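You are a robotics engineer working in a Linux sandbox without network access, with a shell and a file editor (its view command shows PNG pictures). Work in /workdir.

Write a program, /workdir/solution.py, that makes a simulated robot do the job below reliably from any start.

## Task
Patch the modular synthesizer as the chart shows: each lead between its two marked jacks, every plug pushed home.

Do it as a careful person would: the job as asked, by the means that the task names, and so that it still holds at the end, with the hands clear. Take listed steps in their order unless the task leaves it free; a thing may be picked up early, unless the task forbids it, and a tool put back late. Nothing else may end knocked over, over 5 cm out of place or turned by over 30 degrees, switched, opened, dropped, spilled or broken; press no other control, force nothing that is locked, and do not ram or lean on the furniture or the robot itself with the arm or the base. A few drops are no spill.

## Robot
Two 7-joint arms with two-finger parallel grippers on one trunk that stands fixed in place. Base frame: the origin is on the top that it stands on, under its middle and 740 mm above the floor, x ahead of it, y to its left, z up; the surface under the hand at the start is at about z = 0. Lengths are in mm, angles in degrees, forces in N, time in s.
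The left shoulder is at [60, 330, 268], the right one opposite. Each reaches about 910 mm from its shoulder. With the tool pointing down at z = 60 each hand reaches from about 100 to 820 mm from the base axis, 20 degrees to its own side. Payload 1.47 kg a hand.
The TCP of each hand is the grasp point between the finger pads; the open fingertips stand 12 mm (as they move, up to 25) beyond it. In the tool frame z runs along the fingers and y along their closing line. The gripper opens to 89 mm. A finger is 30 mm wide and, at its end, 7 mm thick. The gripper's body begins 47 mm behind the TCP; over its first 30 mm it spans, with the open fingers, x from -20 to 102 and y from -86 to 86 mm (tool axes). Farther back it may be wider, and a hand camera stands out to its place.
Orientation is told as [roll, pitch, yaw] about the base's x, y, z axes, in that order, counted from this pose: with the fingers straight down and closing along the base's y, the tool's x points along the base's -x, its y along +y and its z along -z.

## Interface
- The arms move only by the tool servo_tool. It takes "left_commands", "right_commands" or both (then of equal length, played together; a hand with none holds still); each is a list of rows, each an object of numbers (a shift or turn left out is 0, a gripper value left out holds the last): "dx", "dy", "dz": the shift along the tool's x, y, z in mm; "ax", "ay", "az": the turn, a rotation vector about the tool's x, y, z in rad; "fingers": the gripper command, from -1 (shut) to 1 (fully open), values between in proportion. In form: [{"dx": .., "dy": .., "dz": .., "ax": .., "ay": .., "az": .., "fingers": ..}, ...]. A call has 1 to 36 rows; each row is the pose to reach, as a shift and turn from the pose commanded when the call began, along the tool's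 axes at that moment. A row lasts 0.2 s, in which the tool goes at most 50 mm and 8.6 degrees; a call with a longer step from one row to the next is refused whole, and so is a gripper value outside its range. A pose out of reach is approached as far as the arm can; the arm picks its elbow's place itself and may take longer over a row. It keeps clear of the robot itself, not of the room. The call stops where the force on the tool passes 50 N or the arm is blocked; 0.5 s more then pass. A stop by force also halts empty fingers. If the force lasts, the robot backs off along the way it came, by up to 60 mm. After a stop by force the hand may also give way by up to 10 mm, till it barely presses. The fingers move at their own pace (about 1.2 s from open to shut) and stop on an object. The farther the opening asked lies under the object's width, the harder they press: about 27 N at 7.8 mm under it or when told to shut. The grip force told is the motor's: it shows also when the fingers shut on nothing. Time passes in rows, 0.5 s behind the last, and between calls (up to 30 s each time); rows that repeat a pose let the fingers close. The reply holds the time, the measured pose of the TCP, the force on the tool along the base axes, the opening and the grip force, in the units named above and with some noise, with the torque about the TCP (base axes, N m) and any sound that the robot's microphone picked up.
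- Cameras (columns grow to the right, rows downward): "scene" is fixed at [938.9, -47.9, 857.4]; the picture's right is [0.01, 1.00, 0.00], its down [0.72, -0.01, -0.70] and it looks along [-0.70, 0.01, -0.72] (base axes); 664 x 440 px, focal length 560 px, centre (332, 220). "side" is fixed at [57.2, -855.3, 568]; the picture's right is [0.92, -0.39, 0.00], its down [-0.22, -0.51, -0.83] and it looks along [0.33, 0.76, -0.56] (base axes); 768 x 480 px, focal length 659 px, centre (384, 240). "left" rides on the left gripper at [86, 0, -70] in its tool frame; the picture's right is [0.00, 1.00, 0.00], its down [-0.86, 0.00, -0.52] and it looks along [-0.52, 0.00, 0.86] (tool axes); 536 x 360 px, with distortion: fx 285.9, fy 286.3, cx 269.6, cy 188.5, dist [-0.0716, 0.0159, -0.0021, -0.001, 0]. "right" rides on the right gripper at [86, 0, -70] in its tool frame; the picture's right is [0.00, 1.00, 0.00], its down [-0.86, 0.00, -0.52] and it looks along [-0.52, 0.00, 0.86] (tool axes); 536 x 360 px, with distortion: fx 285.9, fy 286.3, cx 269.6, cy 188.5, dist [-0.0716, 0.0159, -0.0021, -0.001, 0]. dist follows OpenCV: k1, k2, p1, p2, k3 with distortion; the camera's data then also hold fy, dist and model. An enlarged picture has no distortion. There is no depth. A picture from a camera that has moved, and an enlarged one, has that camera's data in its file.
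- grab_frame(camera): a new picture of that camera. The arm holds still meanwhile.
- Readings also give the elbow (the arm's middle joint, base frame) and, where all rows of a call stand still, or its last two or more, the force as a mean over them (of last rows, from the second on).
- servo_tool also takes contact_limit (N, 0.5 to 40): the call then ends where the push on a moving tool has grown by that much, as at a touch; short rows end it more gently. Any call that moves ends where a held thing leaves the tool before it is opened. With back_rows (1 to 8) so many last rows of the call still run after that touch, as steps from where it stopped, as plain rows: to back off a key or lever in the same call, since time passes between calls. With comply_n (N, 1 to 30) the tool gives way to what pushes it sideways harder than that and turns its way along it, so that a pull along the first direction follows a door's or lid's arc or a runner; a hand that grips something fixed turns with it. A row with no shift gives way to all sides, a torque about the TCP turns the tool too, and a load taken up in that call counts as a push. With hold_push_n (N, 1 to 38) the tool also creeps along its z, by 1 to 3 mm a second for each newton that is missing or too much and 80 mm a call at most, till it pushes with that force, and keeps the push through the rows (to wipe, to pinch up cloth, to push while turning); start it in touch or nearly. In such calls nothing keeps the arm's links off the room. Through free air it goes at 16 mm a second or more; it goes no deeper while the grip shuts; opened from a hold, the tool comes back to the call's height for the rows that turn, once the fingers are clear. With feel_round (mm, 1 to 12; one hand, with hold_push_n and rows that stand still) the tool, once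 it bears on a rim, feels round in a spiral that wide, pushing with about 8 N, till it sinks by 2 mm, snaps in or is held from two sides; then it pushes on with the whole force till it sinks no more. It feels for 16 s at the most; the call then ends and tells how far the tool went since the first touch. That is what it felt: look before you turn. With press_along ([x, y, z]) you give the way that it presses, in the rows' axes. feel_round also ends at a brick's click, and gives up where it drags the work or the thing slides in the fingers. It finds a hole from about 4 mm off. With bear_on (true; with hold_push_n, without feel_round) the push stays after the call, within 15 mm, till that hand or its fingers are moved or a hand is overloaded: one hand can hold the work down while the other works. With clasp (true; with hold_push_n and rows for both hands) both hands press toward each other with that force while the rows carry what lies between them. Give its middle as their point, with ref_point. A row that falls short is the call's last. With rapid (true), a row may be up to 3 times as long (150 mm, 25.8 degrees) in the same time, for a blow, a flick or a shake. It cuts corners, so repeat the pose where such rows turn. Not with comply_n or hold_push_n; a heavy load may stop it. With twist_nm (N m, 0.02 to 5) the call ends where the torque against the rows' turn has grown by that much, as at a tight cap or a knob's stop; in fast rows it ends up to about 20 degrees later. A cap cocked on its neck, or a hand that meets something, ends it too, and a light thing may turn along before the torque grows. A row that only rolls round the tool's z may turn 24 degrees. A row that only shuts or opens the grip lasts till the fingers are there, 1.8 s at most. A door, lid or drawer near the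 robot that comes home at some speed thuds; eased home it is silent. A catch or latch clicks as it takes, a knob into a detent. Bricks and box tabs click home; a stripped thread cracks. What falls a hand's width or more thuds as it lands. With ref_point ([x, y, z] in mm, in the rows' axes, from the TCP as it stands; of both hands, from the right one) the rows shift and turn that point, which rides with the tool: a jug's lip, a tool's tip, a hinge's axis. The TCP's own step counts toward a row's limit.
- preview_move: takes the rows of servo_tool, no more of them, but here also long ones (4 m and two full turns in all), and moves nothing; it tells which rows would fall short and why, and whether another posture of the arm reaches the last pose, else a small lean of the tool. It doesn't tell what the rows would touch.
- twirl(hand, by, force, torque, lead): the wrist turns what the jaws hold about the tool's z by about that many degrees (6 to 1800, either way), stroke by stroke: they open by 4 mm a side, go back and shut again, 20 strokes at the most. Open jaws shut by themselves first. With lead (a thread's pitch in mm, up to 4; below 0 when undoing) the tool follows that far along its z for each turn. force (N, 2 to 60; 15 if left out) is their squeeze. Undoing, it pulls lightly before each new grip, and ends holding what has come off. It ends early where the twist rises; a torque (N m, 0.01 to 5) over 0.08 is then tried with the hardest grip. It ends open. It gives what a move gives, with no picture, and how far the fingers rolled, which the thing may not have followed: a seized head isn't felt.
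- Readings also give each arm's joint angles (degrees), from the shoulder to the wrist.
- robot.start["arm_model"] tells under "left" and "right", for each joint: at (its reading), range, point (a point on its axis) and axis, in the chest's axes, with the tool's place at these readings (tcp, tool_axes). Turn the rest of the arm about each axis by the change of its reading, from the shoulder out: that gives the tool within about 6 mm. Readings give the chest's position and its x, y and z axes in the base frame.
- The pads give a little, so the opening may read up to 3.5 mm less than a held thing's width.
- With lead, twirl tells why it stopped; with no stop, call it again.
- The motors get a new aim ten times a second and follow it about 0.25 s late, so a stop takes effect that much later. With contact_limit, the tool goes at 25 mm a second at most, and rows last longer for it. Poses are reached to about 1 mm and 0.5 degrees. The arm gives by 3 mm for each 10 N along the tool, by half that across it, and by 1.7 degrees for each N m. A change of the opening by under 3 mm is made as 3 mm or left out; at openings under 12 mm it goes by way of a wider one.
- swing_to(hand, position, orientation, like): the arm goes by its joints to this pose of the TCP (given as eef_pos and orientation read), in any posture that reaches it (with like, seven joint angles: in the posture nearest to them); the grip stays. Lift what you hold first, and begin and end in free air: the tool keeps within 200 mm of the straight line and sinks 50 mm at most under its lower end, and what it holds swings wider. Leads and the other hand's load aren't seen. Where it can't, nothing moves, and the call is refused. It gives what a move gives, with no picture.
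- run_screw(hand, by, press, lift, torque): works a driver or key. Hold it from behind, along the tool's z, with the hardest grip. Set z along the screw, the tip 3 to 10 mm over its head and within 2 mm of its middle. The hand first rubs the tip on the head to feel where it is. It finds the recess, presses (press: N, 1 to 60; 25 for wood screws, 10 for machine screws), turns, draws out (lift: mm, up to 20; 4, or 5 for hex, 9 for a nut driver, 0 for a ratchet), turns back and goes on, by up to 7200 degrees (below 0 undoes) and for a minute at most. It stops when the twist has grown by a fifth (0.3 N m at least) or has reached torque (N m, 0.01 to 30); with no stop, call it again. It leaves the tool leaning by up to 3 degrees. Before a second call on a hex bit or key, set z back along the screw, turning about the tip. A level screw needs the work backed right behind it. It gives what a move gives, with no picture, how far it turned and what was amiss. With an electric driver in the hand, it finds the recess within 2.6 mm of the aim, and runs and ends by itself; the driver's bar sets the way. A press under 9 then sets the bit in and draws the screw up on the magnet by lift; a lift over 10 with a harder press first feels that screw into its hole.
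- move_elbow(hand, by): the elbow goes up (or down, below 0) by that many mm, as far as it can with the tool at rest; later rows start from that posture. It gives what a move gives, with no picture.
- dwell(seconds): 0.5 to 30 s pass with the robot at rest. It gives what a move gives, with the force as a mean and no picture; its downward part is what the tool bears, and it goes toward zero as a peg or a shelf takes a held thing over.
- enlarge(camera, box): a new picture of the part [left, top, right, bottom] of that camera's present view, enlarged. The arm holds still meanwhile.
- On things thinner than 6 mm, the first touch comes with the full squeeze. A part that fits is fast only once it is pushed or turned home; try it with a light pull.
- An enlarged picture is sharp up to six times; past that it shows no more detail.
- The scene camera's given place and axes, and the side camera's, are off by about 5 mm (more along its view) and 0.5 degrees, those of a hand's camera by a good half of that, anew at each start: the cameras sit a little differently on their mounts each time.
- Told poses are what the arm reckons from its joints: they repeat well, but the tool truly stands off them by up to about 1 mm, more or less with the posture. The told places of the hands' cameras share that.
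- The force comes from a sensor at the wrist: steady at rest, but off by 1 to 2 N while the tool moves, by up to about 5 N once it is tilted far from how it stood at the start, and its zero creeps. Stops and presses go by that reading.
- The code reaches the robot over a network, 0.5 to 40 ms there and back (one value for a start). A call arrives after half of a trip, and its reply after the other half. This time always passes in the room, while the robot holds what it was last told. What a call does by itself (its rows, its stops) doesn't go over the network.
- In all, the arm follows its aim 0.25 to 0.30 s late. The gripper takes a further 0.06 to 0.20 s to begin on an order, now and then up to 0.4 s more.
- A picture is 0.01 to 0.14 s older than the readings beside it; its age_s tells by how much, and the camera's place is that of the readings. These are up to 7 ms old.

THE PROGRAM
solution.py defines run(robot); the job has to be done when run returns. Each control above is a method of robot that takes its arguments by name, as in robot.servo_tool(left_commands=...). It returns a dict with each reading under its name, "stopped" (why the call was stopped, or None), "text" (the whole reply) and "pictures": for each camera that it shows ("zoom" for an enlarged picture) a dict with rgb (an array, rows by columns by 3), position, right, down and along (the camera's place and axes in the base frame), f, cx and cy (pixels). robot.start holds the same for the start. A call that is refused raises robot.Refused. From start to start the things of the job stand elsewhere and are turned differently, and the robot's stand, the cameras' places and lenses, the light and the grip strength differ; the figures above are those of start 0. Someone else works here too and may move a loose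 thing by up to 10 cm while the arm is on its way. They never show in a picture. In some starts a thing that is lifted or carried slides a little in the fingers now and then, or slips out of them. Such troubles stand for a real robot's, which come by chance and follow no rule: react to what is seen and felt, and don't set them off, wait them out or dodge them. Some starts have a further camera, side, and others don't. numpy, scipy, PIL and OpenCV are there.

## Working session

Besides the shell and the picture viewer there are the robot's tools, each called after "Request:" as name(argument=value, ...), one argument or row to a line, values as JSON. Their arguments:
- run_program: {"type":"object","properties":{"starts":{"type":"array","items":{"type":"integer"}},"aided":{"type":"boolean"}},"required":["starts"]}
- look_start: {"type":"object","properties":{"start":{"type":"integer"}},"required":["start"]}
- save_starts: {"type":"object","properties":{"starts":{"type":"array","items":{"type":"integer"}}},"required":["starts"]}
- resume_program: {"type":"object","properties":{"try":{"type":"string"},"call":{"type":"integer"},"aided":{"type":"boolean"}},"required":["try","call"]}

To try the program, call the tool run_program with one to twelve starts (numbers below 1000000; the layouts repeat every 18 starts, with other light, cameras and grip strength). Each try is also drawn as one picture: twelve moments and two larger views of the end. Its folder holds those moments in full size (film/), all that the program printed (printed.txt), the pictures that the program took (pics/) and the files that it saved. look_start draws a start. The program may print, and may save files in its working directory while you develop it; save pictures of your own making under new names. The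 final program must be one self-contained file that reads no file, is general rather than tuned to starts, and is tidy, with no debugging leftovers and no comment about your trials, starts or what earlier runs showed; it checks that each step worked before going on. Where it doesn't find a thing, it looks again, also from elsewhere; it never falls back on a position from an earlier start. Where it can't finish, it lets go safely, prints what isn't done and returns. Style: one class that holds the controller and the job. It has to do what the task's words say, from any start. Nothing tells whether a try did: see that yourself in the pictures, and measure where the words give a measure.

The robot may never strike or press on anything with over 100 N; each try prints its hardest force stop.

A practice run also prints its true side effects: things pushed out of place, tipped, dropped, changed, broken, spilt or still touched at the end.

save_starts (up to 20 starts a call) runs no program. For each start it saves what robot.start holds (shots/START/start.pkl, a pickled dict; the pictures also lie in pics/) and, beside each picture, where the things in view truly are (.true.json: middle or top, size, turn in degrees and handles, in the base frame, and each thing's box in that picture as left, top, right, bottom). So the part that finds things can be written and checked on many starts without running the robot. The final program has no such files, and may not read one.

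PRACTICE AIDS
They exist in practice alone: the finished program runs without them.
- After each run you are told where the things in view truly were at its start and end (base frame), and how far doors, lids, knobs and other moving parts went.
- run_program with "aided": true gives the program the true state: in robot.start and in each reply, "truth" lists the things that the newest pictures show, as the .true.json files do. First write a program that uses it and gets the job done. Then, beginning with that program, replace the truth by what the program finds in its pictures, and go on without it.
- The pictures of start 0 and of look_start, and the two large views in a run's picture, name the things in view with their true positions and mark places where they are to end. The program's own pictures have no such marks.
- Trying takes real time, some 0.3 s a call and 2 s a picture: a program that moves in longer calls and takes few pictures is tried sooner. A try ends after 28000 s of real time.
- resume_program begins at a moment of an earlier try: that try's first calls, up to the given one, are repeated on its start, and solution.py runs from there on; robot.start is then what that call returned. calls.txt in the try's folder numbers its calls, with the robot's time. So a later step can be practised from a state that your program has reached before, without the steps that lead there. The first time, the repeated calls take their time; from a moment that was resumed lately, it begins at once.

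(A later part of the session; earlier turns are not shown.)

```bash
cd /workdir; cat src/00_head.py src/60_act.py
```

```text
"""Patch a modular synthesizer as its chart shows.

Both hand cameras are calibrated on the panel's jacks and the chart is read by colour.  Each plug
is then found in 3D, taken with a slanted hand, turned upright, measured in the fingers and pushed
home.  Lengths are in mm and forces in N; angles are in degrees unless they are joint angles.
"""
import itertools
from types import SimpleNamespace as Record

import cv2
import numpy as np
from scipy.ndimage import distance_transform_edt, gaussian_filter1d, label, map_coordinates, maximum_filter
from scipy.optimize import least_squares
from scipy.spatial import cKDTree
from scipy.spatial.transform import Rotation

HANDS = ("left", "right")
SIDE = {"left": 1, "right": -1}
COLOURS = ("red", "blue", "yellow", "green")
UP = np.array([0.0, 0.0, 1.0])
TOOL_DOWN = np.diag([-1.0, 1.0, -1.0])

# The hand camera in the tool frame: its place, and its right, down and viewing axes as rows.
LENS = np.array([86.0, 0.0, -70.0])
LENS_AXES = np.array([[0.0, 1.0, 0.0], [-0.8557, 0.0, -0.5175], [-0.5175, 0.0, 0.8557]])

# The synthesizer, from the middle of its panel: x toward the knobs, y toward the LFO.
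JACKS = {
    "LFO SINE": (-13, 168), "OSC RAMP": (-13, 104), "FILTER CUTOFF": (-13, 20),
    "ENV OUT": (-13, -64), "AMP LEVEL": (-13, -148), "LFO SQUARE": (-58, 168),
    "OSC PULSE": (-58, 104), "FILTER IN": (-58, 46), "FILTER OUT": (-58, -6),
    "ENV GATE": (-58, -64), "AMP IN": (-58, -122), "AMP OUT": (-58, -174),
}
LAYOUT = np.array([[x, y, 0.0] for x, y in JACKS.values()])
KNOBS = np.array([[62.0, y, 0.0] for y in (168, 104, 20, -64, -148)])
CASE = np.array([93.0, 217.5])
PANEL_HEIGHT = 52.5
WASHER = 10.25
NUT = 1.5

# The chart, from the middle of its lower edge: across (to the left) and up its leaning face.
CHART_LEAN = 29.0
CHART_SIZE = np.array([425.0, 305.0])
CHART_MARKS = np.c_[0.98 * LAYOUT[:, 1], 206.0 + LAYOUT[:, 0]]
CHART_KEYS = np.array([[177.0, height] for height in (91, 68, 45, 22)])

# A plug, by distance from its tip: its collar, its coloured barrel and that one's middle, its end.
COLLAR, BARREL, MIDDLE, TAIL = 30.0, 38.0, 53.0, 80.0
RADIUS = 7.7
CORD = 390.0
PROUD = 1.5

# Spots (distance from the tip, radius there, offset across) that show the plug's colour, and that do not.
PLUG_INSIDE = [(s, RADIUS, y) for s in (41, 47, 53, 59, 65) for y in (-5, 0, 5)] + [(71, 6, 0), (77, 4, 0), (84, 2, 0)]
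PLUG_OUTSIDE = ([(s, 0, y) for s in (42, 53, 64) for y in (-10.5, 10.5)] + [(78, 0, -8), (78, 0, 8)]
                + [(34, RADIUS, y) for y in (-4, 0, 4)] + [(24, 3, 0), (16, 3, 0)])

# The plug's edges.  Pieces of its outline: distance and radius at both ends, number of spots.
# Hoops round it: distance, radius, number of spots, and whether it is lighter toward the tip.
PLUG_OUTLINE = ((0.4, 1.85, 1.9, 2.95, 2), (3, 3.15, 6, 3.15, 2), (10, 3.15, 27, 3.15, 4), (32, 7.8, 37, 7.8, 3),
                (39, 7.95, 66, 7.95, 6), (68.6, 7.47, 73.4, 4.8, 7), (74.6, 4.4, 79.4, 3.65, 3))
PLUG_HOOPS = ((7.1, 3.2, 7, 1), (8.7, 3.2, 7, -1), (BARREL, 7.95, 15, 0))
PLUG_EDGES = np.array(
    [(s, radius, (r1 - r0) / (s1 - s0), side, 0, 0) for s0, r0, s1, r1, count in PLUG_OUTLINE
     for s, radius in np.linspace((s0, r0), (s1, r1), count) for side in (-1, 1)]
    + [(s, radius, 0, 0, angle, sign) for s, radius, count, sign in PLUG_HOOPS
       for angle in np.linspace(-1.1, 1.1, count)])

# Camera stations of the left hand, from the panel's middle: lens, target and spin about the vertical.
PANEL_STATIONS = (
    ((-70, -20, 320), (280, 0, 130), 15), ((-150, -30, 260), (10, 0, 0), 25),
    ((-130, -110, 250), (-20, 30, 0), 50), ((-60, -60, 270), (-35, 60, 0), 90),
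    ((0, 70, 310), (-40, 110, 0), 120), ((20, -50, 280), (-50, -20, 0), 150),
    ((-60, 80, 380), (280, 30, 130), 30), ((-110, 60, 300), (-10, 70, 0), 60),
    ((-40, -100, 380), (280, -30, 130), 10), ((-60, -120, 320), (-20, -60, 0), 70),
)
TABLE_STATIONS = (
    ((-85, 60, 440), (-80, 100, 0), 40), ((40, 50, 440), (-35, 140, 0), 140),
    ((20, 140, 440), (-50, 330, 0), 145), ((40, 200, 440), (50, 410, 0), 95),
    ((-60, 360, 440), (40, 450, 0), 115), ((-90, 230, 440), (0, 150, 0), 100),
)
OTHER_STATIONS = (
    ((-120, 0, 400), (-180, 0, 0), 70), ((0, -40, 480), (-140, 60, 0), 150),
    ((90, 100, 480), (110, 100, 0), 90), ((120, 330, 460), (120, 330, 0), 130),
    ((0, 470, 460), (-60, 520, 0), 150), ((-110, 150, 480), (-150, 230, 0), 120),
)
CHECK_STATIONS = (
    ((60, 380, 300), (-25, 90, 0), -105), ((-90, 360, 320), (-25, 90, 0), -75),
    ((-220, 0, 300), (-25, 90, 0), 25), ((-30, -160, 340), (-25, 90, 0), 90),
)

# The slants of the fingers to a plug with which it can be put into a jack, and those with which it can
# only be laid elsewhere; below 0 the camera is on the cord's side.  Their opening; where the hand waits.
SLANTS = (36, 45, 54, 62)
STEEP_SLANTS = (75, 90, 110, -65, -90, -110)
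CORD_SLANTS = (50, 70, 90, 110, 130, -50, -70, -90, -110)
OPENING = 26.0
HOVER = 45.0
SHOULDER = 19.0
TABLE_REACH = 500.0
ROUNDS = 5

# Posture: preferred joint angles, their weights, and the margin kept from the joints' ends.
EASY = np.radians([40.0, 0.0, 0.0, 120.0, 0.0, 80.0, 0.0])
EASY_WEIGHT = np.array([0.3, 0.7, 1.0, 0.5, 0.5, 0.5, 0.0])
JOINT_MARGIN = np.radians([20.0, 20.0, 20.0, 16.0, 20.0, 20.0, 18.0])


class Patcher:
    """The robot's controller and the patching job."""

    def __init__(self, robot):
        self.robot = robot
        self.state = robot.start
        self.random = np.random.default_rng(0)
        self.arm = {hand: self.arm_model(hand) for hand in HANDS}
        self.aim = {hand: self.pose(hand) for hand in HANDS}
        self.mount = {hand: np.zeros(6) for hand in HANDS}
        self.grey = {hand: np.median(self.chroma(robot.start["pictures"][hand]["rgb"]), (1, 2), keepdims=True)
                     for hand in HANDS}
        self.panel = {}
        self.chart = None
        self.patch = {}
        self.seated = {}
        self.proud = {}
        self.loose = []
        self.tried = []
        self.relaid = []
        self.cords = {}
        self.held = {hand: None for hand in HANDS}
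        self.snapped = False

    # ---------------------------------------------------------------- geometry

    @staticmethod
    def unit(vector):
        return vector / (np.linalg.norm(vector, axis=-1, keepdims=True) + 1e-12)

    @staticmethod
    def turn(axis, degrees):
        return Rotation.from_euler(axis, degrees, degrees=True).as_matrix()

    @staticmethod
    def heading(degrees):
        angle = np.radians(degrees)
        return np.stack([np.cos(angle), np.sin(angle), np.zeros_like(angle)], -1)

    @staticmethod
    def angle(first, second):
        return np.degrees(np.arccos(np.clip(np.sum(first * second, -1), -1, 1)))

    @staticmethod
    def rod_distance(points, starts, ends):
        """Distances of points (n, 3) to line segments (k, 3), as an array (n, k)."""
        spans = ends - starts
        length = np.sum(spans * spans, 1) + 1e-9
        along = points @ spans.T - np.sum(starts * spans, 1)
        part = np.clip(along / length, 0, 1)
        square = np.sum(points * points, 1)[:, None] - 2 * points @ starts.T + np.sum(starts * starts, 1)
        return np.sqrt(np.maximum(square - part * (2 * along - part * length), 0))

    def on_panel(self, local, hand=None):
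        """Panel points in the base frame, as one arm reckons it or as both do on average."""
        panel = self.panel[hand] if hand else np.mean(list(self.panel.values()), 0)
        return panel[:3] + np.asarray(local, float) @ self.turn("z", panel[3]).T

    def to_panel(self, points):
        panel = np.mean(list(self.panel.values()), 0)
        return (points - panel[:3]) @ self.turn("z", panel[3])

    def mouth(self, jack, hand=None):
        return self.on_panel([*JACKS[jack], NUT], hand)

    def floor(self, hand):
        return self.panel[hand][2] - PANEL_HEIGHT if hand in self.panel else 0.0


    # ---------------------------------------------------------------- taking and plugging

    def blind(self, grasp):
        """A cord is taken where it was mapped, and a plug that stands in a jack where that jack is."""
        return bool(grasp.held.behind) or self.standing(grasp.plug) in self.proud

    def approach(self, hand, grasp):
        """Hover over a plug and look at it closely, planning anew if it lies otherwise.  Gives the grasp or None."""
        for _ in range(3):
            plug = grasp.plug
            if not self.travel(hand, grasp.joints, grasp.pose, plug):
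                break
            if self.blind(grasp):
                return grasp
            seen = self.inspect(hand, plug, 8)
            if not seen:
                break
            agrees = np.linalg.norm(seen.tip - plug.tip) < 7 and self.angle(seen.axis, plug.axis) < 7
            plug.tip, plug.axis, plug.score = seen.tip, seen.axis, 1.0
            if agrees:
                return grasp
            grasp = self.plan(hand)
            if grasp is None:
                return None
        self.tried.append((grasp.plug.tip, grasp.pose[0]))
        return None

    def lower(self, hand, grasp):
        """Lower the fingers round a plug, by sight unless it is taken blind.  True if they got there."""
        plug, blind = grasp.plug, self.blind(grasp)
        for height, step in ((20, 5), (0, 3), (0, 2)):
            place, axes = grasp.goal if blind else self.tool_pose(grasp.held, plug.tip, plug.axis, grasp.side)
            if np.linalg.norm(place - self.pose(hand)[0]) < 1.5:
                break
            if not self.follow(hand, [(place + height * grasp.side, axes)], limit=4, step=step):
                if np.linalg.norm(place - self.pose(hand)[0]) > (6 if blind else 3.5):
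                    return False
                self.shift(hand, 0.5 * grasp.side)
                break
            plug = plug if blind else self.inspect(hand, plug, 4)
            if plug is None:
                return False
        return True

    def take(self, hand, grasp):
        """Take hold of a plug or its cord.  True if the fingers are shut on it."""
        self.tried.append((grasp.plug.tip, grasp.pose[0]))
        if self.lower(hand, grasp):
            self.grip(hand, 0)
            self.held[hand] = grasp.held
            if self.holding(hand) and self.width(hand) < 2 * RADIUS + 1.5:
                self.loose = [other for other in self.loose if other is not grasp.plug]
                self.cords[grasp.plug.colour] = np.zeros((0, 3))
                return True
            self.release(hand)
        self.shift(hand, 60 * grasp.side, limit=8)
        return False

    def holding(self, hand):
        """Whether the opening shows that the plug or cord is still between the fingers."""
        return self.width(hand) > (1 if self.held[hand].behind else 2 * RADIUS - 2.5)

    def release(self, hand):
        self.grip(hand, OPENING)
        self.held[hand] = None

    def let_go(self, hand):
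        """Lower what the hand holds until it touches, open the fingers and draw back."""
        if self.width(hand) > 1:
            self.shift(hand, -min(self.pose(hand)[0][2], 150) * UP, limit=4, step=3)
            self.shift(hand, UP)
        self.release(hand)
        self.shift(hand, 60 * UP, limit=8)

    def measure(self, hand):
        """See how the plug sits in the fingers.  False if they have lost it."""
        held, (place, axes) = self.held[hand], self.pose(hand)
        guess = Record(colour=held.colour, tip=place + axes @ held.tip, axis=axes @ held.axis)
        if self.holding(hand) and not held.behind:
            if seen := self.inspect(hand, guess, 3) or self.inspect(hand, guess, 12):
                held.tip, held.axis = (seen.tip - place) @ axes, seen.axis @ axes
        return self.holding(hand)

    def carry(self, hand, find_ways):
        """Carry the held plug by the best of the ways found for it, anew if it shifts.  Gives that way or None."""
        held, failed = self.held[hand], []
        for _ in range(4):
            tip, axis, start = held.tip, held.axis, self.joints(hand)
            ranked = [way for _, way in self.rank(hand, start, held, find_ways())
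                      if all(np.abs(way.joints - joints).max() > 0.3 for joints in failed)]
            for way in itertools.islice(self.feasible(hand, ranked), 3):
                arrived = self.travel(hand, way.joints, way.pose)
                failed += [] if arrived else [way.joints]
                if arrived or np.abs(self.joints(hand) - start).max() > 0.02:
                    break
            else:
                return None
            if not self.measure(hand):
                return None
            if arrived and np.linalg.norm(held.tip - tip) < 5 and self.angle(held.axis, axis) < 4:
                return way
        return None

    def lay_down(self, hand):
        """Put the held plug down beside the case, or else where it is."""
        held = self.held[hand]
        self.relaid.append(held.colour)
        if self.holding(hand):
            self.carry(hand, lambda: self.layings(hand, held))
        self.let_go(hand)

    def depth(self, hand, jack):
        """How deep the held plug's tip stands under the mouth of a jack."""
        place, axes = self.pose(hand)
        return self.mouth(jack, hand)[2] - (place + axes @ self.held[hand].tip)[2]

    def enter(self, hand, jack, side):
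        """Find the jack's hole with the plug's tip.  True if the tip is well inside."""
        mouth, across = self.mouth(jack, hand), np.cross(UP, side)
        for out, over in ((0, 0), (2, 0), (-2, 0), (0, 2), (0, -2), (3, 2), (-3, -2), (3, -2), (-3, 2)):
            place, axes = self.tool_pose(self.held[hand], mouth + out * side + over * across, -UP, side)
            if not self.follow(hand, [(place + 5 * UP, axes)], limit=6):
                return False
            self.shift(hand, -14 * UP, limit=5, step=1.2)
            if self.depth(hand, jack) > 4.5:
                return True
            self.shift(hand, 8 * UP)
            if not self.measure(hand):
                return False
        return False

    def press(self, hand, jack, zero, force):
        """Press the plug down in steps, giving way sideways, until it snaps in or bears that force."""
        self.snapped = False
        for _ in range(24):
            load, depth, snapped = self.force(hand) - zero, self.depth(hand, jack), self.snapped
            if load[2] > force or depth > COLLAR + 4:
                break
            step = 1.5 if snapped else np.clip(COLLAR - 17 - depth, 0, 8) + np.clip((force + 4 - load[2]) / 6, 1, 3)
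            if not self.shift(hand, 0.12 * load * [1, 1, 0] - step * UP, step=3) or snapped:
                break
        self.shift(hand, 0.3 * (self.force(hand) - zero))
        return self.snapped

    def seat(self, hand, jack, side, zero):
        """Push the plug home and let go; if the fingers slide on its barrel, they push on its shoulder."""
        held = self.held[hand]
        if not self.press(hand, jack, zero, 32):
            self.grip(hand, OPENING)
            held.tip = held.tip + SHOULDER * held.axis
            self.shift(hand, (self.depth(hand, jack) + 2) * UP, limit=8)
            self.grip(hand, 9.5)
            self.press(hand, jack, zero, 42)
        self.release(hand)
        self.cords[held.colour] = self.arch(self.mouth(jack) + 30 * UP, held.anchor)
        for way in (25 * side + 22 * UP, 45 * side + 20 * UP):
            if not self.shift(hand, way, limit=5):
                self.shift(hand, -0.2 * way, limit=5)
        self.seated[jack] = held.colour
        if (rise := self.rise(hand, jack)) >= PROUD:
            self.reopen(jack, rise)
        return jack in self.seated

    def handle(self, hand, grasp):
        """Take a plug and put it into its jack, or lay it where that can be done.  True if that worked."""
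        standing, zero = self.standing(grasp.plug), self.force(hand)
        taken = self.take(hand, grasp)
        self.proud.pop(standing, None)
        if not taken:
            return False
        if standing:
            return self.seat(hand, standing, self.unit(grasp.side * [1, 1, 0]), zero)
        self.shift(hand, 60 * UP, limit=10)
        if self.measure(hand) and grasp.jack:
            way = self.carry(hand, lambda: self.insertions(hand, grasp.held, grasp.jack, self.obstacles(hand)))
            zero = self.force(hand)
            if way and self.enter(hand, grasp.jack, way.side):
                return self.seat(hand, grasp.jack, way.side, zero)
            self.shift(hand, 40 * UP, limit=8)
        self.lay_down(hand)
        return grasp.jack is None

    def work(self, hand, stations):
        """Let one hand plug in what it can."""
        failures = 0
        for _ in range(16):
            grasp = failures < 4 and self.missing() and self.survey(hand, stations) and self.plan(hand)
            if not grasp:
                break
            grasp = self.approach(hand, grasp)
            failures = 0 if grasp and self.handle(hand, grasp) else failures + 1

    def missing(self):
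        return [jack for colour in self.patch for jack in self.open_jacks(colour)]

    def patch_all(self):
        """Let the hands take turns until all plugs are seen to be home.  One works while the other waits."""
        ready = set()
        for hand in HANDS:
            self.grip(hand, OPENING)
        self.park("left")
        for extra in range(ROUNDS):
            for hand in HANDS[::-1]:
                if hand not in ready:
                    ready |= {hand} if self.calibrate(hand) else set()
                    self.park(hand)
            hands = [hand for hand in HANDS if hand in ready]
            for hand in hands:
                self.work(hand, TABLE_STATIONS + OTHER_STATIONS[extra % 2::2] * (extra > 0))
                self.park(hand)
            for hand in hands:
                self.check(hand)
                self.park(hand)
            if self.patch and not self.missing():
                return

    def job(self):
        """Do the job; whatever happens, end with empty hands and tell what is not done."""
        try:
            self.patch_all()
        except self.robot.Refused as refusal:
            print("Stopped by a refused call:", refusal)
            for hand in HANDS:
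                if self.held[hand]:
                    self.let_go(hand)
                self.park(hand)
        if not self.patch:
            print("Not done: the synthesizer or its chart was not found.")
        elif self.missing():
            print("Not done: no plug is home in", ", ".join(self.missing()))
```

```bash
cd /workdir; cat src/10_kin.py src/20_motion.py
```

```text
    # ---------------------------------------------------------------- kinematics

    def arm_model(self, hand):
        model = self.state["arm_model"][hand]
        chest = np.array(self.state["chest position"])
        axes = self.unit(np.array(model["axis"]))
        return Record(at=np.radians(model["at"]), limits=np.radians(model["range"]), axes=axes,
                      points=np.array(model["point"]) + chest, tcp=np.array(model["tcp"]) + chest,
                      tool=Rotation.from_matrix(np.array(model["tool_axes"]).T).as_matrix(),
                      cross=np.array([np.cross(np.eye(3), axis) for axis in axes]))

    def chain(self, hand, joints):
        """TCP, tool axes, joint places and joint axes for a batch of postures."""
        arm = self.arm[hand]
        change = np.atleast_2d(joints) - arm.at
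        sin, cos = np.sin(change)[..., None, None], np.cos(change)[..., None, None]
        frame = np.tile(np.eye(3), (len(change), 1, 1))
        shift = np.zeros((len(change), 3))
        places, axes = [], []
        for i, cross in enumerate(arm.cross):
            places.append(frame @ arm.points[i] + shift)
            axes.append(frame @ arm.axes[i])
            frame = frame @ (np.eye(3) + sin[:, i] * cross + (1 - cos[:, i]) * (cross @ cross))
            shift = places[-1] - frame @ arm.points[i]
        return frame @ arm.tcp + shift, frame @ arm.tool, np.stack(places, 1), np.stack(axes, 1)

    def excess(self, hand, joints):
        """How far the joints stand inside the margin at their ends (signed)."""
        limits = self.arm[hand].limits
        return joints - np.clip(joints, limits[:, 0] + JOINT_MARGIN, limits[:, 1] - JOINT_MARGIN)

    def strain(self, hand, joints):
        return (np.sum((EASY_WEIGHT * (joints - EASY)) ** 2, -1)
                + np.sum((8 * self.excess(hand, joints)) ** 2, -1))

    def solve(self, hand, place, axes, joints, ease=True, steps=25):
        """Inverse kinematics for a batch; axes may be None.  Gives the joints and which are exact."""
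        joints = np.array(np.atleast_2d(joints), float)
        limits = self.arm[hand].limits + np.radians([4, -4])
        for step in range(steps + 1):
            tcp, tool, places, pivots = self.chain(hand, joints)
            error = (place - tcp) / 300
            jacobian = np.cross(pivots, tcp[:, None] - places) / 300
            if axes is not None:
                rest = axes @ tool.transpose(0, 2, 1)
                spin = (rest - rest.transpose(0, 2, 1))[:, [2, 0, 1], [1, 2, 0]] / 2
                size = np.arctan2(np.linalg.norm(spin, axis=1), (np.trace(rest, axis1=1, axis2=2) - 1) / 2)
                error = np.c_[error, self.unit(spin) * size[:, None]]
                jacobian = np.concatenate([jacobian, pivots], 2)
            if step == steps:
                return joints, np.linalg.norm(error, axis=1) < 0.006
            excess = self.excess(hand, joints)
            pull = 1e-4 * ease * EASY_WEIGHT ** 2
            wall = 3e-3 * (excess != 0)
            damping = 1e-4 + 0.01 * np.sum(error * error, 1, keepdims=True)
            normal = jacobian @ jacobian.transpose(0, 2, 1) + (pull + wall + damping)[:, None] * np.eye(7)
            slope = (jacobian @ error[..., None])[..., 0] - pull * (joints - EASY) - wall * excess
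            move = np.linalg.solve(normal, slope[..., None])[..., 0]
            move /= np.maximum(1, np.abs(move).max(1, keepdims=True) / 0.5)
            joints = np.clip(joints + move, limits[:, 0], limits[:, 1])

    def postures(self, hand, poses):
        """The distinct easy postures for each pose, as (index of the pose, joints)."""
        if not poses:
            return np.zeros(0, int), np.zeros((0, 7))
        seeds = np.radians([[40, 0, 0, 130, roll, 70, spin] for roll in (-70, 0, 70) for spin in (-130, 0, 130)])
        owner = np.repeat(np.arange(len(poses)), len(seeds))
        place, axes = (np.array(part)[owner] for part in zip(*poses))
        joints = np.tile(seeds, (len(poses), 1))
        reach = place - 200 * axes[:, :, 2] - self.arm[hand].points[0]
        joints[:, 0] = np.arctan2(reach[:, 1], reach[:, 0]) * self.arm[hand].axes[0, 2]
        joints, exact = self.solve(hand, place, axes, joints)
        strain = self.strain(hand, joints)
        kept = []
        for i in sorted(np.flatnonzero(exact & (strain < 7)), key=lambda i: (owner[i], strain[i])):
            twins = [k for k in kept[-len(seeds):] if owner[k] == owner[i]]
            if all(np.abs(joints[k] - joints[i]).max() > 0.7 for k in twins):
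                kept.append(i)
        return owner[kept], joints[kept]

    # ---------------------------------------------------------------- clearance

    @staticmethod
    def hand_balls(width):
        """The gripper as balls (x, y, z, radius with its margin) in the tool frame."""
        y = width / 2
        paired = [(x, y + 3.5, z, 3) for x in (-12.5, 12.5) for z in (22, 11, 0, -11)]
        paired += [(0, y + 3.5, 22, 3), (0, y + 7, 9, 8), (0, y + 7, -7, 8), (0, y + 11, -22, 15),
                   (0, 22, -38, 17), (0, y + 28, -35, 12), (0, y + 43, -46, 13), (0, 52, -62, 13),
                   (-13, 40, -58, 15), (13, 40, -58, 15), (0, 28, -72, 29), (0, 23, -102, 34),
                   (0, 17, -135, 40), (-48, 9, -88, 14), (-48, 9, -112, 14)]
        single = [(0, 0, -68, 30), (92, 0, -82, 24), (72, 0, -97, 13), (55, 0, -108, 13),
                  (0, 0, -172, 54), (0, 0, -208, 54), (0, 0, -243, 58)]
        paired = np.array(paired, float)
        return np.r_[paired, paired * [1, -1, 1, 1], single]

    def tool_balls(self, width, plug=None):
        balls = self.hand_balls(width)
        if plug is None:
            return balls
        spots = ((3, 5), (17, 5), (37, 9), (52, 9), (66, 9), (82, 6))
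        return np.r_[balls, [[*(plug.tip - s * plug.axis), radius] for s, radius in spots]]

    def body(self, hand, joints, balls):
        """Centres (postures, balls, 3) and radii of the tool's balls followed by the arm's."""
        tcp, tool, places, _ = self.chain(hand, joints)
        centres = tcp[:, None] + balls[:, :3] @ tool.transpose(0, 2, 1)
        elbow, wrist = places[:, 3], places[:, 5]
        arm = [wrist + (elbow - wrist) * part for part in (0, 0.2, 0.4, 0.6, 0.8, 1)]
        radii = np.r_[balls[:, 3], 65, 60, 60, 65, 70, 75]
        return np.concatenate([centres, np.stack(arm, 1)], 1), radii, places

    def obstacles(self, hand, spare=None):
        """Boxes, rods and cords that this hand has to keep clear of, but for one spared plug or jack."""
        boxes, rods = [], [([0, 0, 0], [0, 0, 1200], 25), ([0, 0, 0], [0, 0, 45], 55)]
        for arm in self.arm.values():
            foot = arm.points[0] * [1, 1, 0]
            rods.append((foot, arm.points[0], 69))
        other = HANDS[hand == "left"]
        tcp, tool, places, _ = (part[0] for part in self.chain(other, self.joints(other)))
        wrist = tcp - 243 * tool[:, 2]
        rods += [(places[1], places[3], 100), (places[3], places[5], 75), (places[5], wrist, 70),
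                 (wrist, tcp - 30 * tool[:, 2], 85), (wrist, tcp + tool @ LENS, 45)]
        if self.panel:
            own = hand if hand in self.panel else None
            frame = self.on_panel(np.eye(3), own) - self.on_panel(np.zeros(3), own)
            boxes.append((self.on_panel([0, 0, -50], own), frame, np.r_[CASE, 50]))
            boxes += [(self.on_panel([0, end * (CASE[1] - 6), -46], own), frame, np.r_[CASE[0], 6, 50])
                      for end in (-1, 1)]
            rods += [(knob, knob + 14 * UP, 14) for knob in self.on_panel(KNOBS, own)]
            rods += [(self.mouth(jack, own), self.mouth(jack, own) + 48 * UP, 10)
                     for jack in self.seated if jack != spare]
        if self.chart is not None:
            frame = self.chart_frame(self.chart)
            middle = self.on_chart(self.chart, [0, CHART_SIZE[1] / 2]) + 60 * frame[2]
            boxes.append((middle, frame, np.r_[CHART_SIZE / 2 + 10, 70]))
        rods += [(plug.tip - 25 * plug.axis, plug.tip - 70 * plug.axis, 8)
                 for plug in self.loose if plug is not spare]
        starts, ends, radii = (np.array(part, float) for part in zip(*rods))
        cords = []
        for colour, points in self.cords.items():
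            if isinstance(spare, Record) and spare.colour == colour:
                points = points[self.beside(points, spare) > 12]
            cords.append(points)
        return Record(boxes=boxes, starts=starts, ends=ends, radii=radii, floor=self.floor(hand),
                      cords=self.cloud(cords))

    @staticmethod
    def cloud(parts):
        return cKDTree(np.concatenate([np.full((1, 3), -1000.0), *parts]))

    def room(self, points, world):
        """Signed distance from points to the nearest obstacle."""
        flat = points.reshape(-1, 3)
        distance = (self.rod_distance(flat, world.starts, world.ends) - world.radii).min(1)
        distance = np.minimum(distance, flat[:, 2] - world.floor)
        for middle, frame, half in world.boxes:
            beyond = np.abs((flat - middle) @ frame.T) - half
            outside = np.linalg.norm(np.maximum(beyond, 0), axis=1)
            distance = np.minimum(distance, outside + np.minimum(beyond.max(1), 0))
        return distance.reshape(points.shape[:-1])

    @staticmethod
    def cord_press(centres, radii, world):
        """How deep balls press into the cords that were seen."""
        return np.maximum(radii + 4 - world.cords.query(centres, distance_upper_bound=80)[0], 0)

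    def snag(self, hand, joints, held):
        """For each posture, by how much a held plug's cord would be pulled taut or run through the hand."""
        tcp, tool = self.chain(hand, joints)[:2]
        tail = held.tip - (TAIL + held.behind) * held.axis
        anchor = np.einsum("nj,nji->ni", held.anchor - tcp, tool)
        parts = np.linspace(0.3, 0.9, 7)[:, None, None]
        cord = (1 - parts ** 2) * tail - 220 * parts * (1 - parts) * held.axis + parts ** 2 * anchor
        apart = self.rod_distance(cord.reshape(-1, 3), np.array([[0, 0, -45.0], [0, 0, -90]]),
                                  np.array([[0, 0, -243.0], [100, 0, -82]])).reshape(len(parts), len(tcp), -1)
        stretch = np.linalg.norm(anchor - tail + 40 * held.axis, axis=1) - (CORD - 130 - held.behind)
        return np.maximum(48 - apart.min((0, 2)), 0) + held.tied * np.maximum(stretch, 0)

    @staticmethod
    def arch(mouth, anchor):
        """Points all over the space that a cord may take up between a plug just put in and its anchor."""
        part = np.linspace(0, 1, 30)[:, None]
        rise = 660 * part * (1 - part) * UP
        line = mouth + 20 * UP + (anchor - mouth) * part ** 2 * (3 - 2 * part) + rise
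        leans = np.array([[0, 0, 0], [1, 0, -0.3], [-1, 0, -0.3], [0, 1, -0.3], [0, -1, -0.3]])
        return np.concatenate([line + 0.3 * lean * rise[:, 2:] for lean in leans])

    def gaps(self, hand, joints, balls, world):
        """For each posture the gaps of all balls to hard things, and how deep they press into cords."""
        centres, radii, places = self.body(hand, joints, balls)
        gaps = self.room(centres, world) - radii
        tool = centres[:, :len(balls)]
        shoulder, span = places[:, 1:2], places[:, 3:4] - places[:, 1:2]
        part = np.clip(np.sum((tool - shoulder) * span, 2) / np.sum(span * span, 2), 0, 1)
        own = np.linalg.norm(tool - shoulder - part[..., None] * span, axis=2) - 63 - balls[:, 3]
        gaps[:, :len(balls)] = np.minimum(gaps[:, :len(balls)], own)
        return gaps, self.cord_press(centres, radii, world).max(1)
    # ---------------------------------------------------------------- motion

    def call(self, control, **arguments):
        reply = getattr(self.robot, control)(**arguments)
        if "left_eef_pos" in reply:
            self.state = reply
        self.snapped |= "snap" in reply["text"]
        return reply

    def pose(self, hand):
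        axes = Rotation.from_euler("xyz", self.state[hand + "_orientation"], degrees=True).as_matrix()
        return np.array(self.state[hand + "_eef_pos"], float), axes @ TOOL_DOWN

    def joints(self, hand):
        return np.radians(self.state[hand + "_joint angles"])

    def width(self, hand):
        return self.state[hand + "_grip_width"]

    def force(self, hand):
        return np.array(self.state[hand + "_wrist_force"], float)

    def grip(self, hand, width):
        """Set the opening; 0 shuts the fingers with full force."""
        self.call("servo_tool", **{hand + "_commands": [{"fingers": float(width / 44.5 - 1)}]})

    def row(self, hand, place, axes):
        """The servo row that takes the tool from where it was last sent to a pose."""
        origin, frame = self.aim[hand]
        values = np.r_[(place - origin) @ frame, Rotation.from_matrix(frame.T @ axes).as_rotvec()]
        return dict(zip(("dx", "dy", "dz", "ax", "ay", "az"), values.tolist()))

    def possible(self, hand, pose):
        """Whether the robot finds a posture for a pose that keeps clear of its own body."""
        reply = self.call("preview_move", **{hand + "_commands": [self.row(hand, *pose)]})
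        return "no clear posture" not in reply["text"]

    def follow(self, hand, poses, limit=None, step=20.0):
        """Move the tool along straight lines through poses.  False if it was stopped or fell short."""
        dense, (last_place, last_axes) = [], self.aim[hand]
        for place, axes in poses:
            spin = Rotation.from_matrix(last_axes.T @ axes).as_rotvec()
            count = int(max(np.linalg.norm(place - last_place) / step, np.linalg.norm(spin) / 0.1)) + 1
            dense += [(last_place + (place - last_place) * part,
                       last_axes @ Rotation.from_rotvec(spin * part).as_matrix())
                      for part in np.arange(1, count + 1) / count]
            last_place, last_axes = place, axes
        options = {"contact_limit": float(limit)} if limit else {}
        while dense:
            batch, dense = dense[:30], dense[30:]
            reply = self.call("servo_tool", **{hand + "_commands": [self.row(hand, *pose) for pose in batch]}, **options)
            self.aim[hand] = batch[-1]
            short = np.linalg.norm(self.pose(hand)[0] - batch[-1][0]) - 0.35 * np.linalg.norm(self.force(hand))
            if reply["stopped"] or short > 4:
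                self.aim[hand] = self.pose(hand)
                return False
        return True

    def shift(self, hand, offset, limit=None, step=20.0):
        place, axes = self.aim[hand]
        return self.follow(hand, [(place + offset, axes)], limit, step)

    def swing(self, hand, joints, pose):
        """Go by the joints to a posture.  False if that is refused or stopped."""
        orientation = Rotation.from_matrix(pose[1] @ TOOL_DOWN).as_euler("xyz", degrees=True)
        try:
            reply = self.call("swing_to", hand=hand, position=pose[0].tolist(),
                              orientation=orientation.tolist(), like=np.degrees(joints).tolist())
        except self.robot.Refused:
            return False
        arrived = not reply["stopped"] and np.linalg.norm(self.pose(hand)[0] - pose[0]) < 4
        self.aim[hand] = pose if arrived else self.pose(hand)
        return arrived

    def route(self, hand, start, goal, balls, world):
        """Four postures from start to goal that keep clear of things, or None; two are found by sampling."""
        parts = np.linspace(0, 3, 37)
        blend = np.maximum(0, 1 - np.abs(parts[:, None] - np.arange(4)))
        end_gaps = self.gaps(hand, np.array([start, goal]), balls, world)[0]
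        least = np.minimum(0, end_gaps.min(0))
        wanted = np.minimum(25, end_gaps.min(0) + 60 * np.minimum(parts, 3 - parts)[:, None])
        limits = self.arm[hand].limits + np.radians([6, -6])

        def judge(vias):
            knots = np.concatenate([np.tile(start, (len(vias), 1, 1)), vias, np.tile(goal, (len(vias), 1, 1))], 1)
            joints = (blend @ knots).reshape(-1, 7)
            gaps, press = self.gaps(hand, joints, balls, world)
            gaps = gaps.reshape(len(vias), len(parts), -1)
            tcp = self.chain(hand, joints)[0]
            stride = np.linalg.norm(np.diff(tcp.reshape(len(vias), -1, 3), axis=1), axis=2)
            hit = np.maximum(least - gaps, 0).max((1, 2))
            near = np.maximum(wanted - gaps, 0).max(2)
            if self.held[hand]:
                near = near + self.snag(hand, joints, self.held[hand]).reshape(len(vias), -1)
            trouble = near + 0.5 * press.reshape(len(vias), -1)
            cost = (20 * hit + np.sum((trouble[:, 1:] + trouble[:, :-1]) * (stride + 5), 1) / 100
                    + stride.sum(1) / 40 + 4 * np.linalg.norm(np.diff(knots, axis=1), axis=2).sum(1))
            return cost, hit, trouble.max(1)

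        straight = start + (goal - start) * np.array([[1 / 3], [2 / 3]])
        cost, hit, trouble = judge(straight[None])
        if hit[0] == 0 and trouble[0] < 1:
            return np.array([start, *straight, goal])
        ends = self.chain(hand, np.array([start, goal]))[0]
        bends = np.array([[x, 0, z] for x in (0, -80, 80) for z in (0, 60, 130, 220)], float)
        places = np.concatenate([ends[0] + (ends[1] - ends[0]) * np.array([[part], [1 - part]]) + bends[:, None]
                                 for part in (0.1, 1 / 3)])
        vias = self.solve(hand, places.reshape(-1, 3), None, np.tile(straight, (len(places), 1)), False, 8)[0]
        vias = np.r_[straight[None], vias.reshape(-1, 2, 7)]
        for spread in (0.2, 0.2, 0.15, 0.12, 0.1, 0.07, 0.05, 0.04):
            best = vias[np.argsort(judge(vias)[0])[:4]]
            noise = self.random.normal(0, spread, (28, 2, 7)) * (self.random.random((28, 2, 7)) < 0.4)
            vias = np.clip(np.r_[best, np.tile(best, (7, 1, 1)) + noise], limits[:, 0], limits[:, 1])
        cost, hit, _ = judge(vias)
        return np.array([start, *vias[cost.argmin()], goal]) if hit[cost.argmin()] < 1 else None

    def travel(self, hand, goal, pose, spare=None):
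        """Take the hand to a posture; where it may brush a cord it goes slowly and stops at a pull."""
        balls = self.tool_balls(self.width(hand), self.held[hand])
        world = self.obstacles(hand, spare)
        knots = self.route(hand, self.joints(hand), goal, balls, world)
        if knots is None:
            return False
        if np.allclose(np.diff(knots, 2, axis=0), 0):
            knots = knots[[0, -1]]
        for first, last in zip(knots, knots[1:]):
            ends = self.chain(hand, np.array([first, last]))[0]
            pieces = int(max(np.abs(last - first).max() / 2.2, np.linalg.norm(ends[1] - ends[0]) / 250)) + 1
            for piece in range(pieces):
                joints = first + (last - first) * np.linspace(piece, piece + 1, 13)[:, None] / pieces
                poses = list(zip(*self.chain(hand, joints)[:2]))
                if np.allclose(joints[-1], goal):
                    poses[-1] = pose
                brushing = self.gaps(hand, joints, balls, world)[1].max() > 0
                if not self.leg(hand, joints, poses, brushing):
                    return False
        return True

    def leg(self, hand, joints, poses, brushing):
        """One piece of a route, by the joints in free air and by guarded rows among cords."""
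        if not brushing:
            if self.swing(hand, joints[-1], poses[-1]):
                return True
            if np.abs(self.joints(hand) - joints[0]).max() > 0.3:
                return False
        for i in (4, 8, 12):
            if not self.follow(hand, poses[i - 3:i + 1], limit=5) and self.state["stopped"]:
                self.follow(hand, [poses[i - 4]], limit=7)
                return False
            astray = np.linalg.norm(self.pose(hand)[0] - poses[i][0]) > 4
            if astray or np.abs(self.joints(hand) - joints[i]).max() > 0.35:
                if not self.swing(hand, joints[i], poses[i]) and astray:
                    return False
        return True

    def reach(self, hand, poses):
        """Take the hand to the first of these poses that it can get to."""
        balls = self.tool_balls(self.width(hand), self.held[hand])
        for pose in poses:
            joints = self.postures(hand, [pose])[1]
            if not len(joints):
                continue
            joints = joints[self.gaps(hand, joints, balls, self.obstacles(hand))[0].min(1) > 5]
            cost = self.strain(hand, joints) + 0.5 * np.abs(joints - self.joints(hand)).max(1, initial=0)
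            if any(self.travel(hand, joints[i], pose) for i in np.argsort(cost)[:2]):
                return True
        return False

    def viewpoint(self, lens, target, spin=0.0):
        """The tool pose with its camera at lens, looking at target; spin turns it about the vertical."""
        along = self.unit(np.asarray(target, float) - lens)
        right = self.unit(np.cross(self.heading(spin), along))
        axes = Rotation.from_matrix(np.c_[right, np.cross(along, right), along] @ LENS_AXES).as_matrix()
        return lens - axes @ LENS, axes
```

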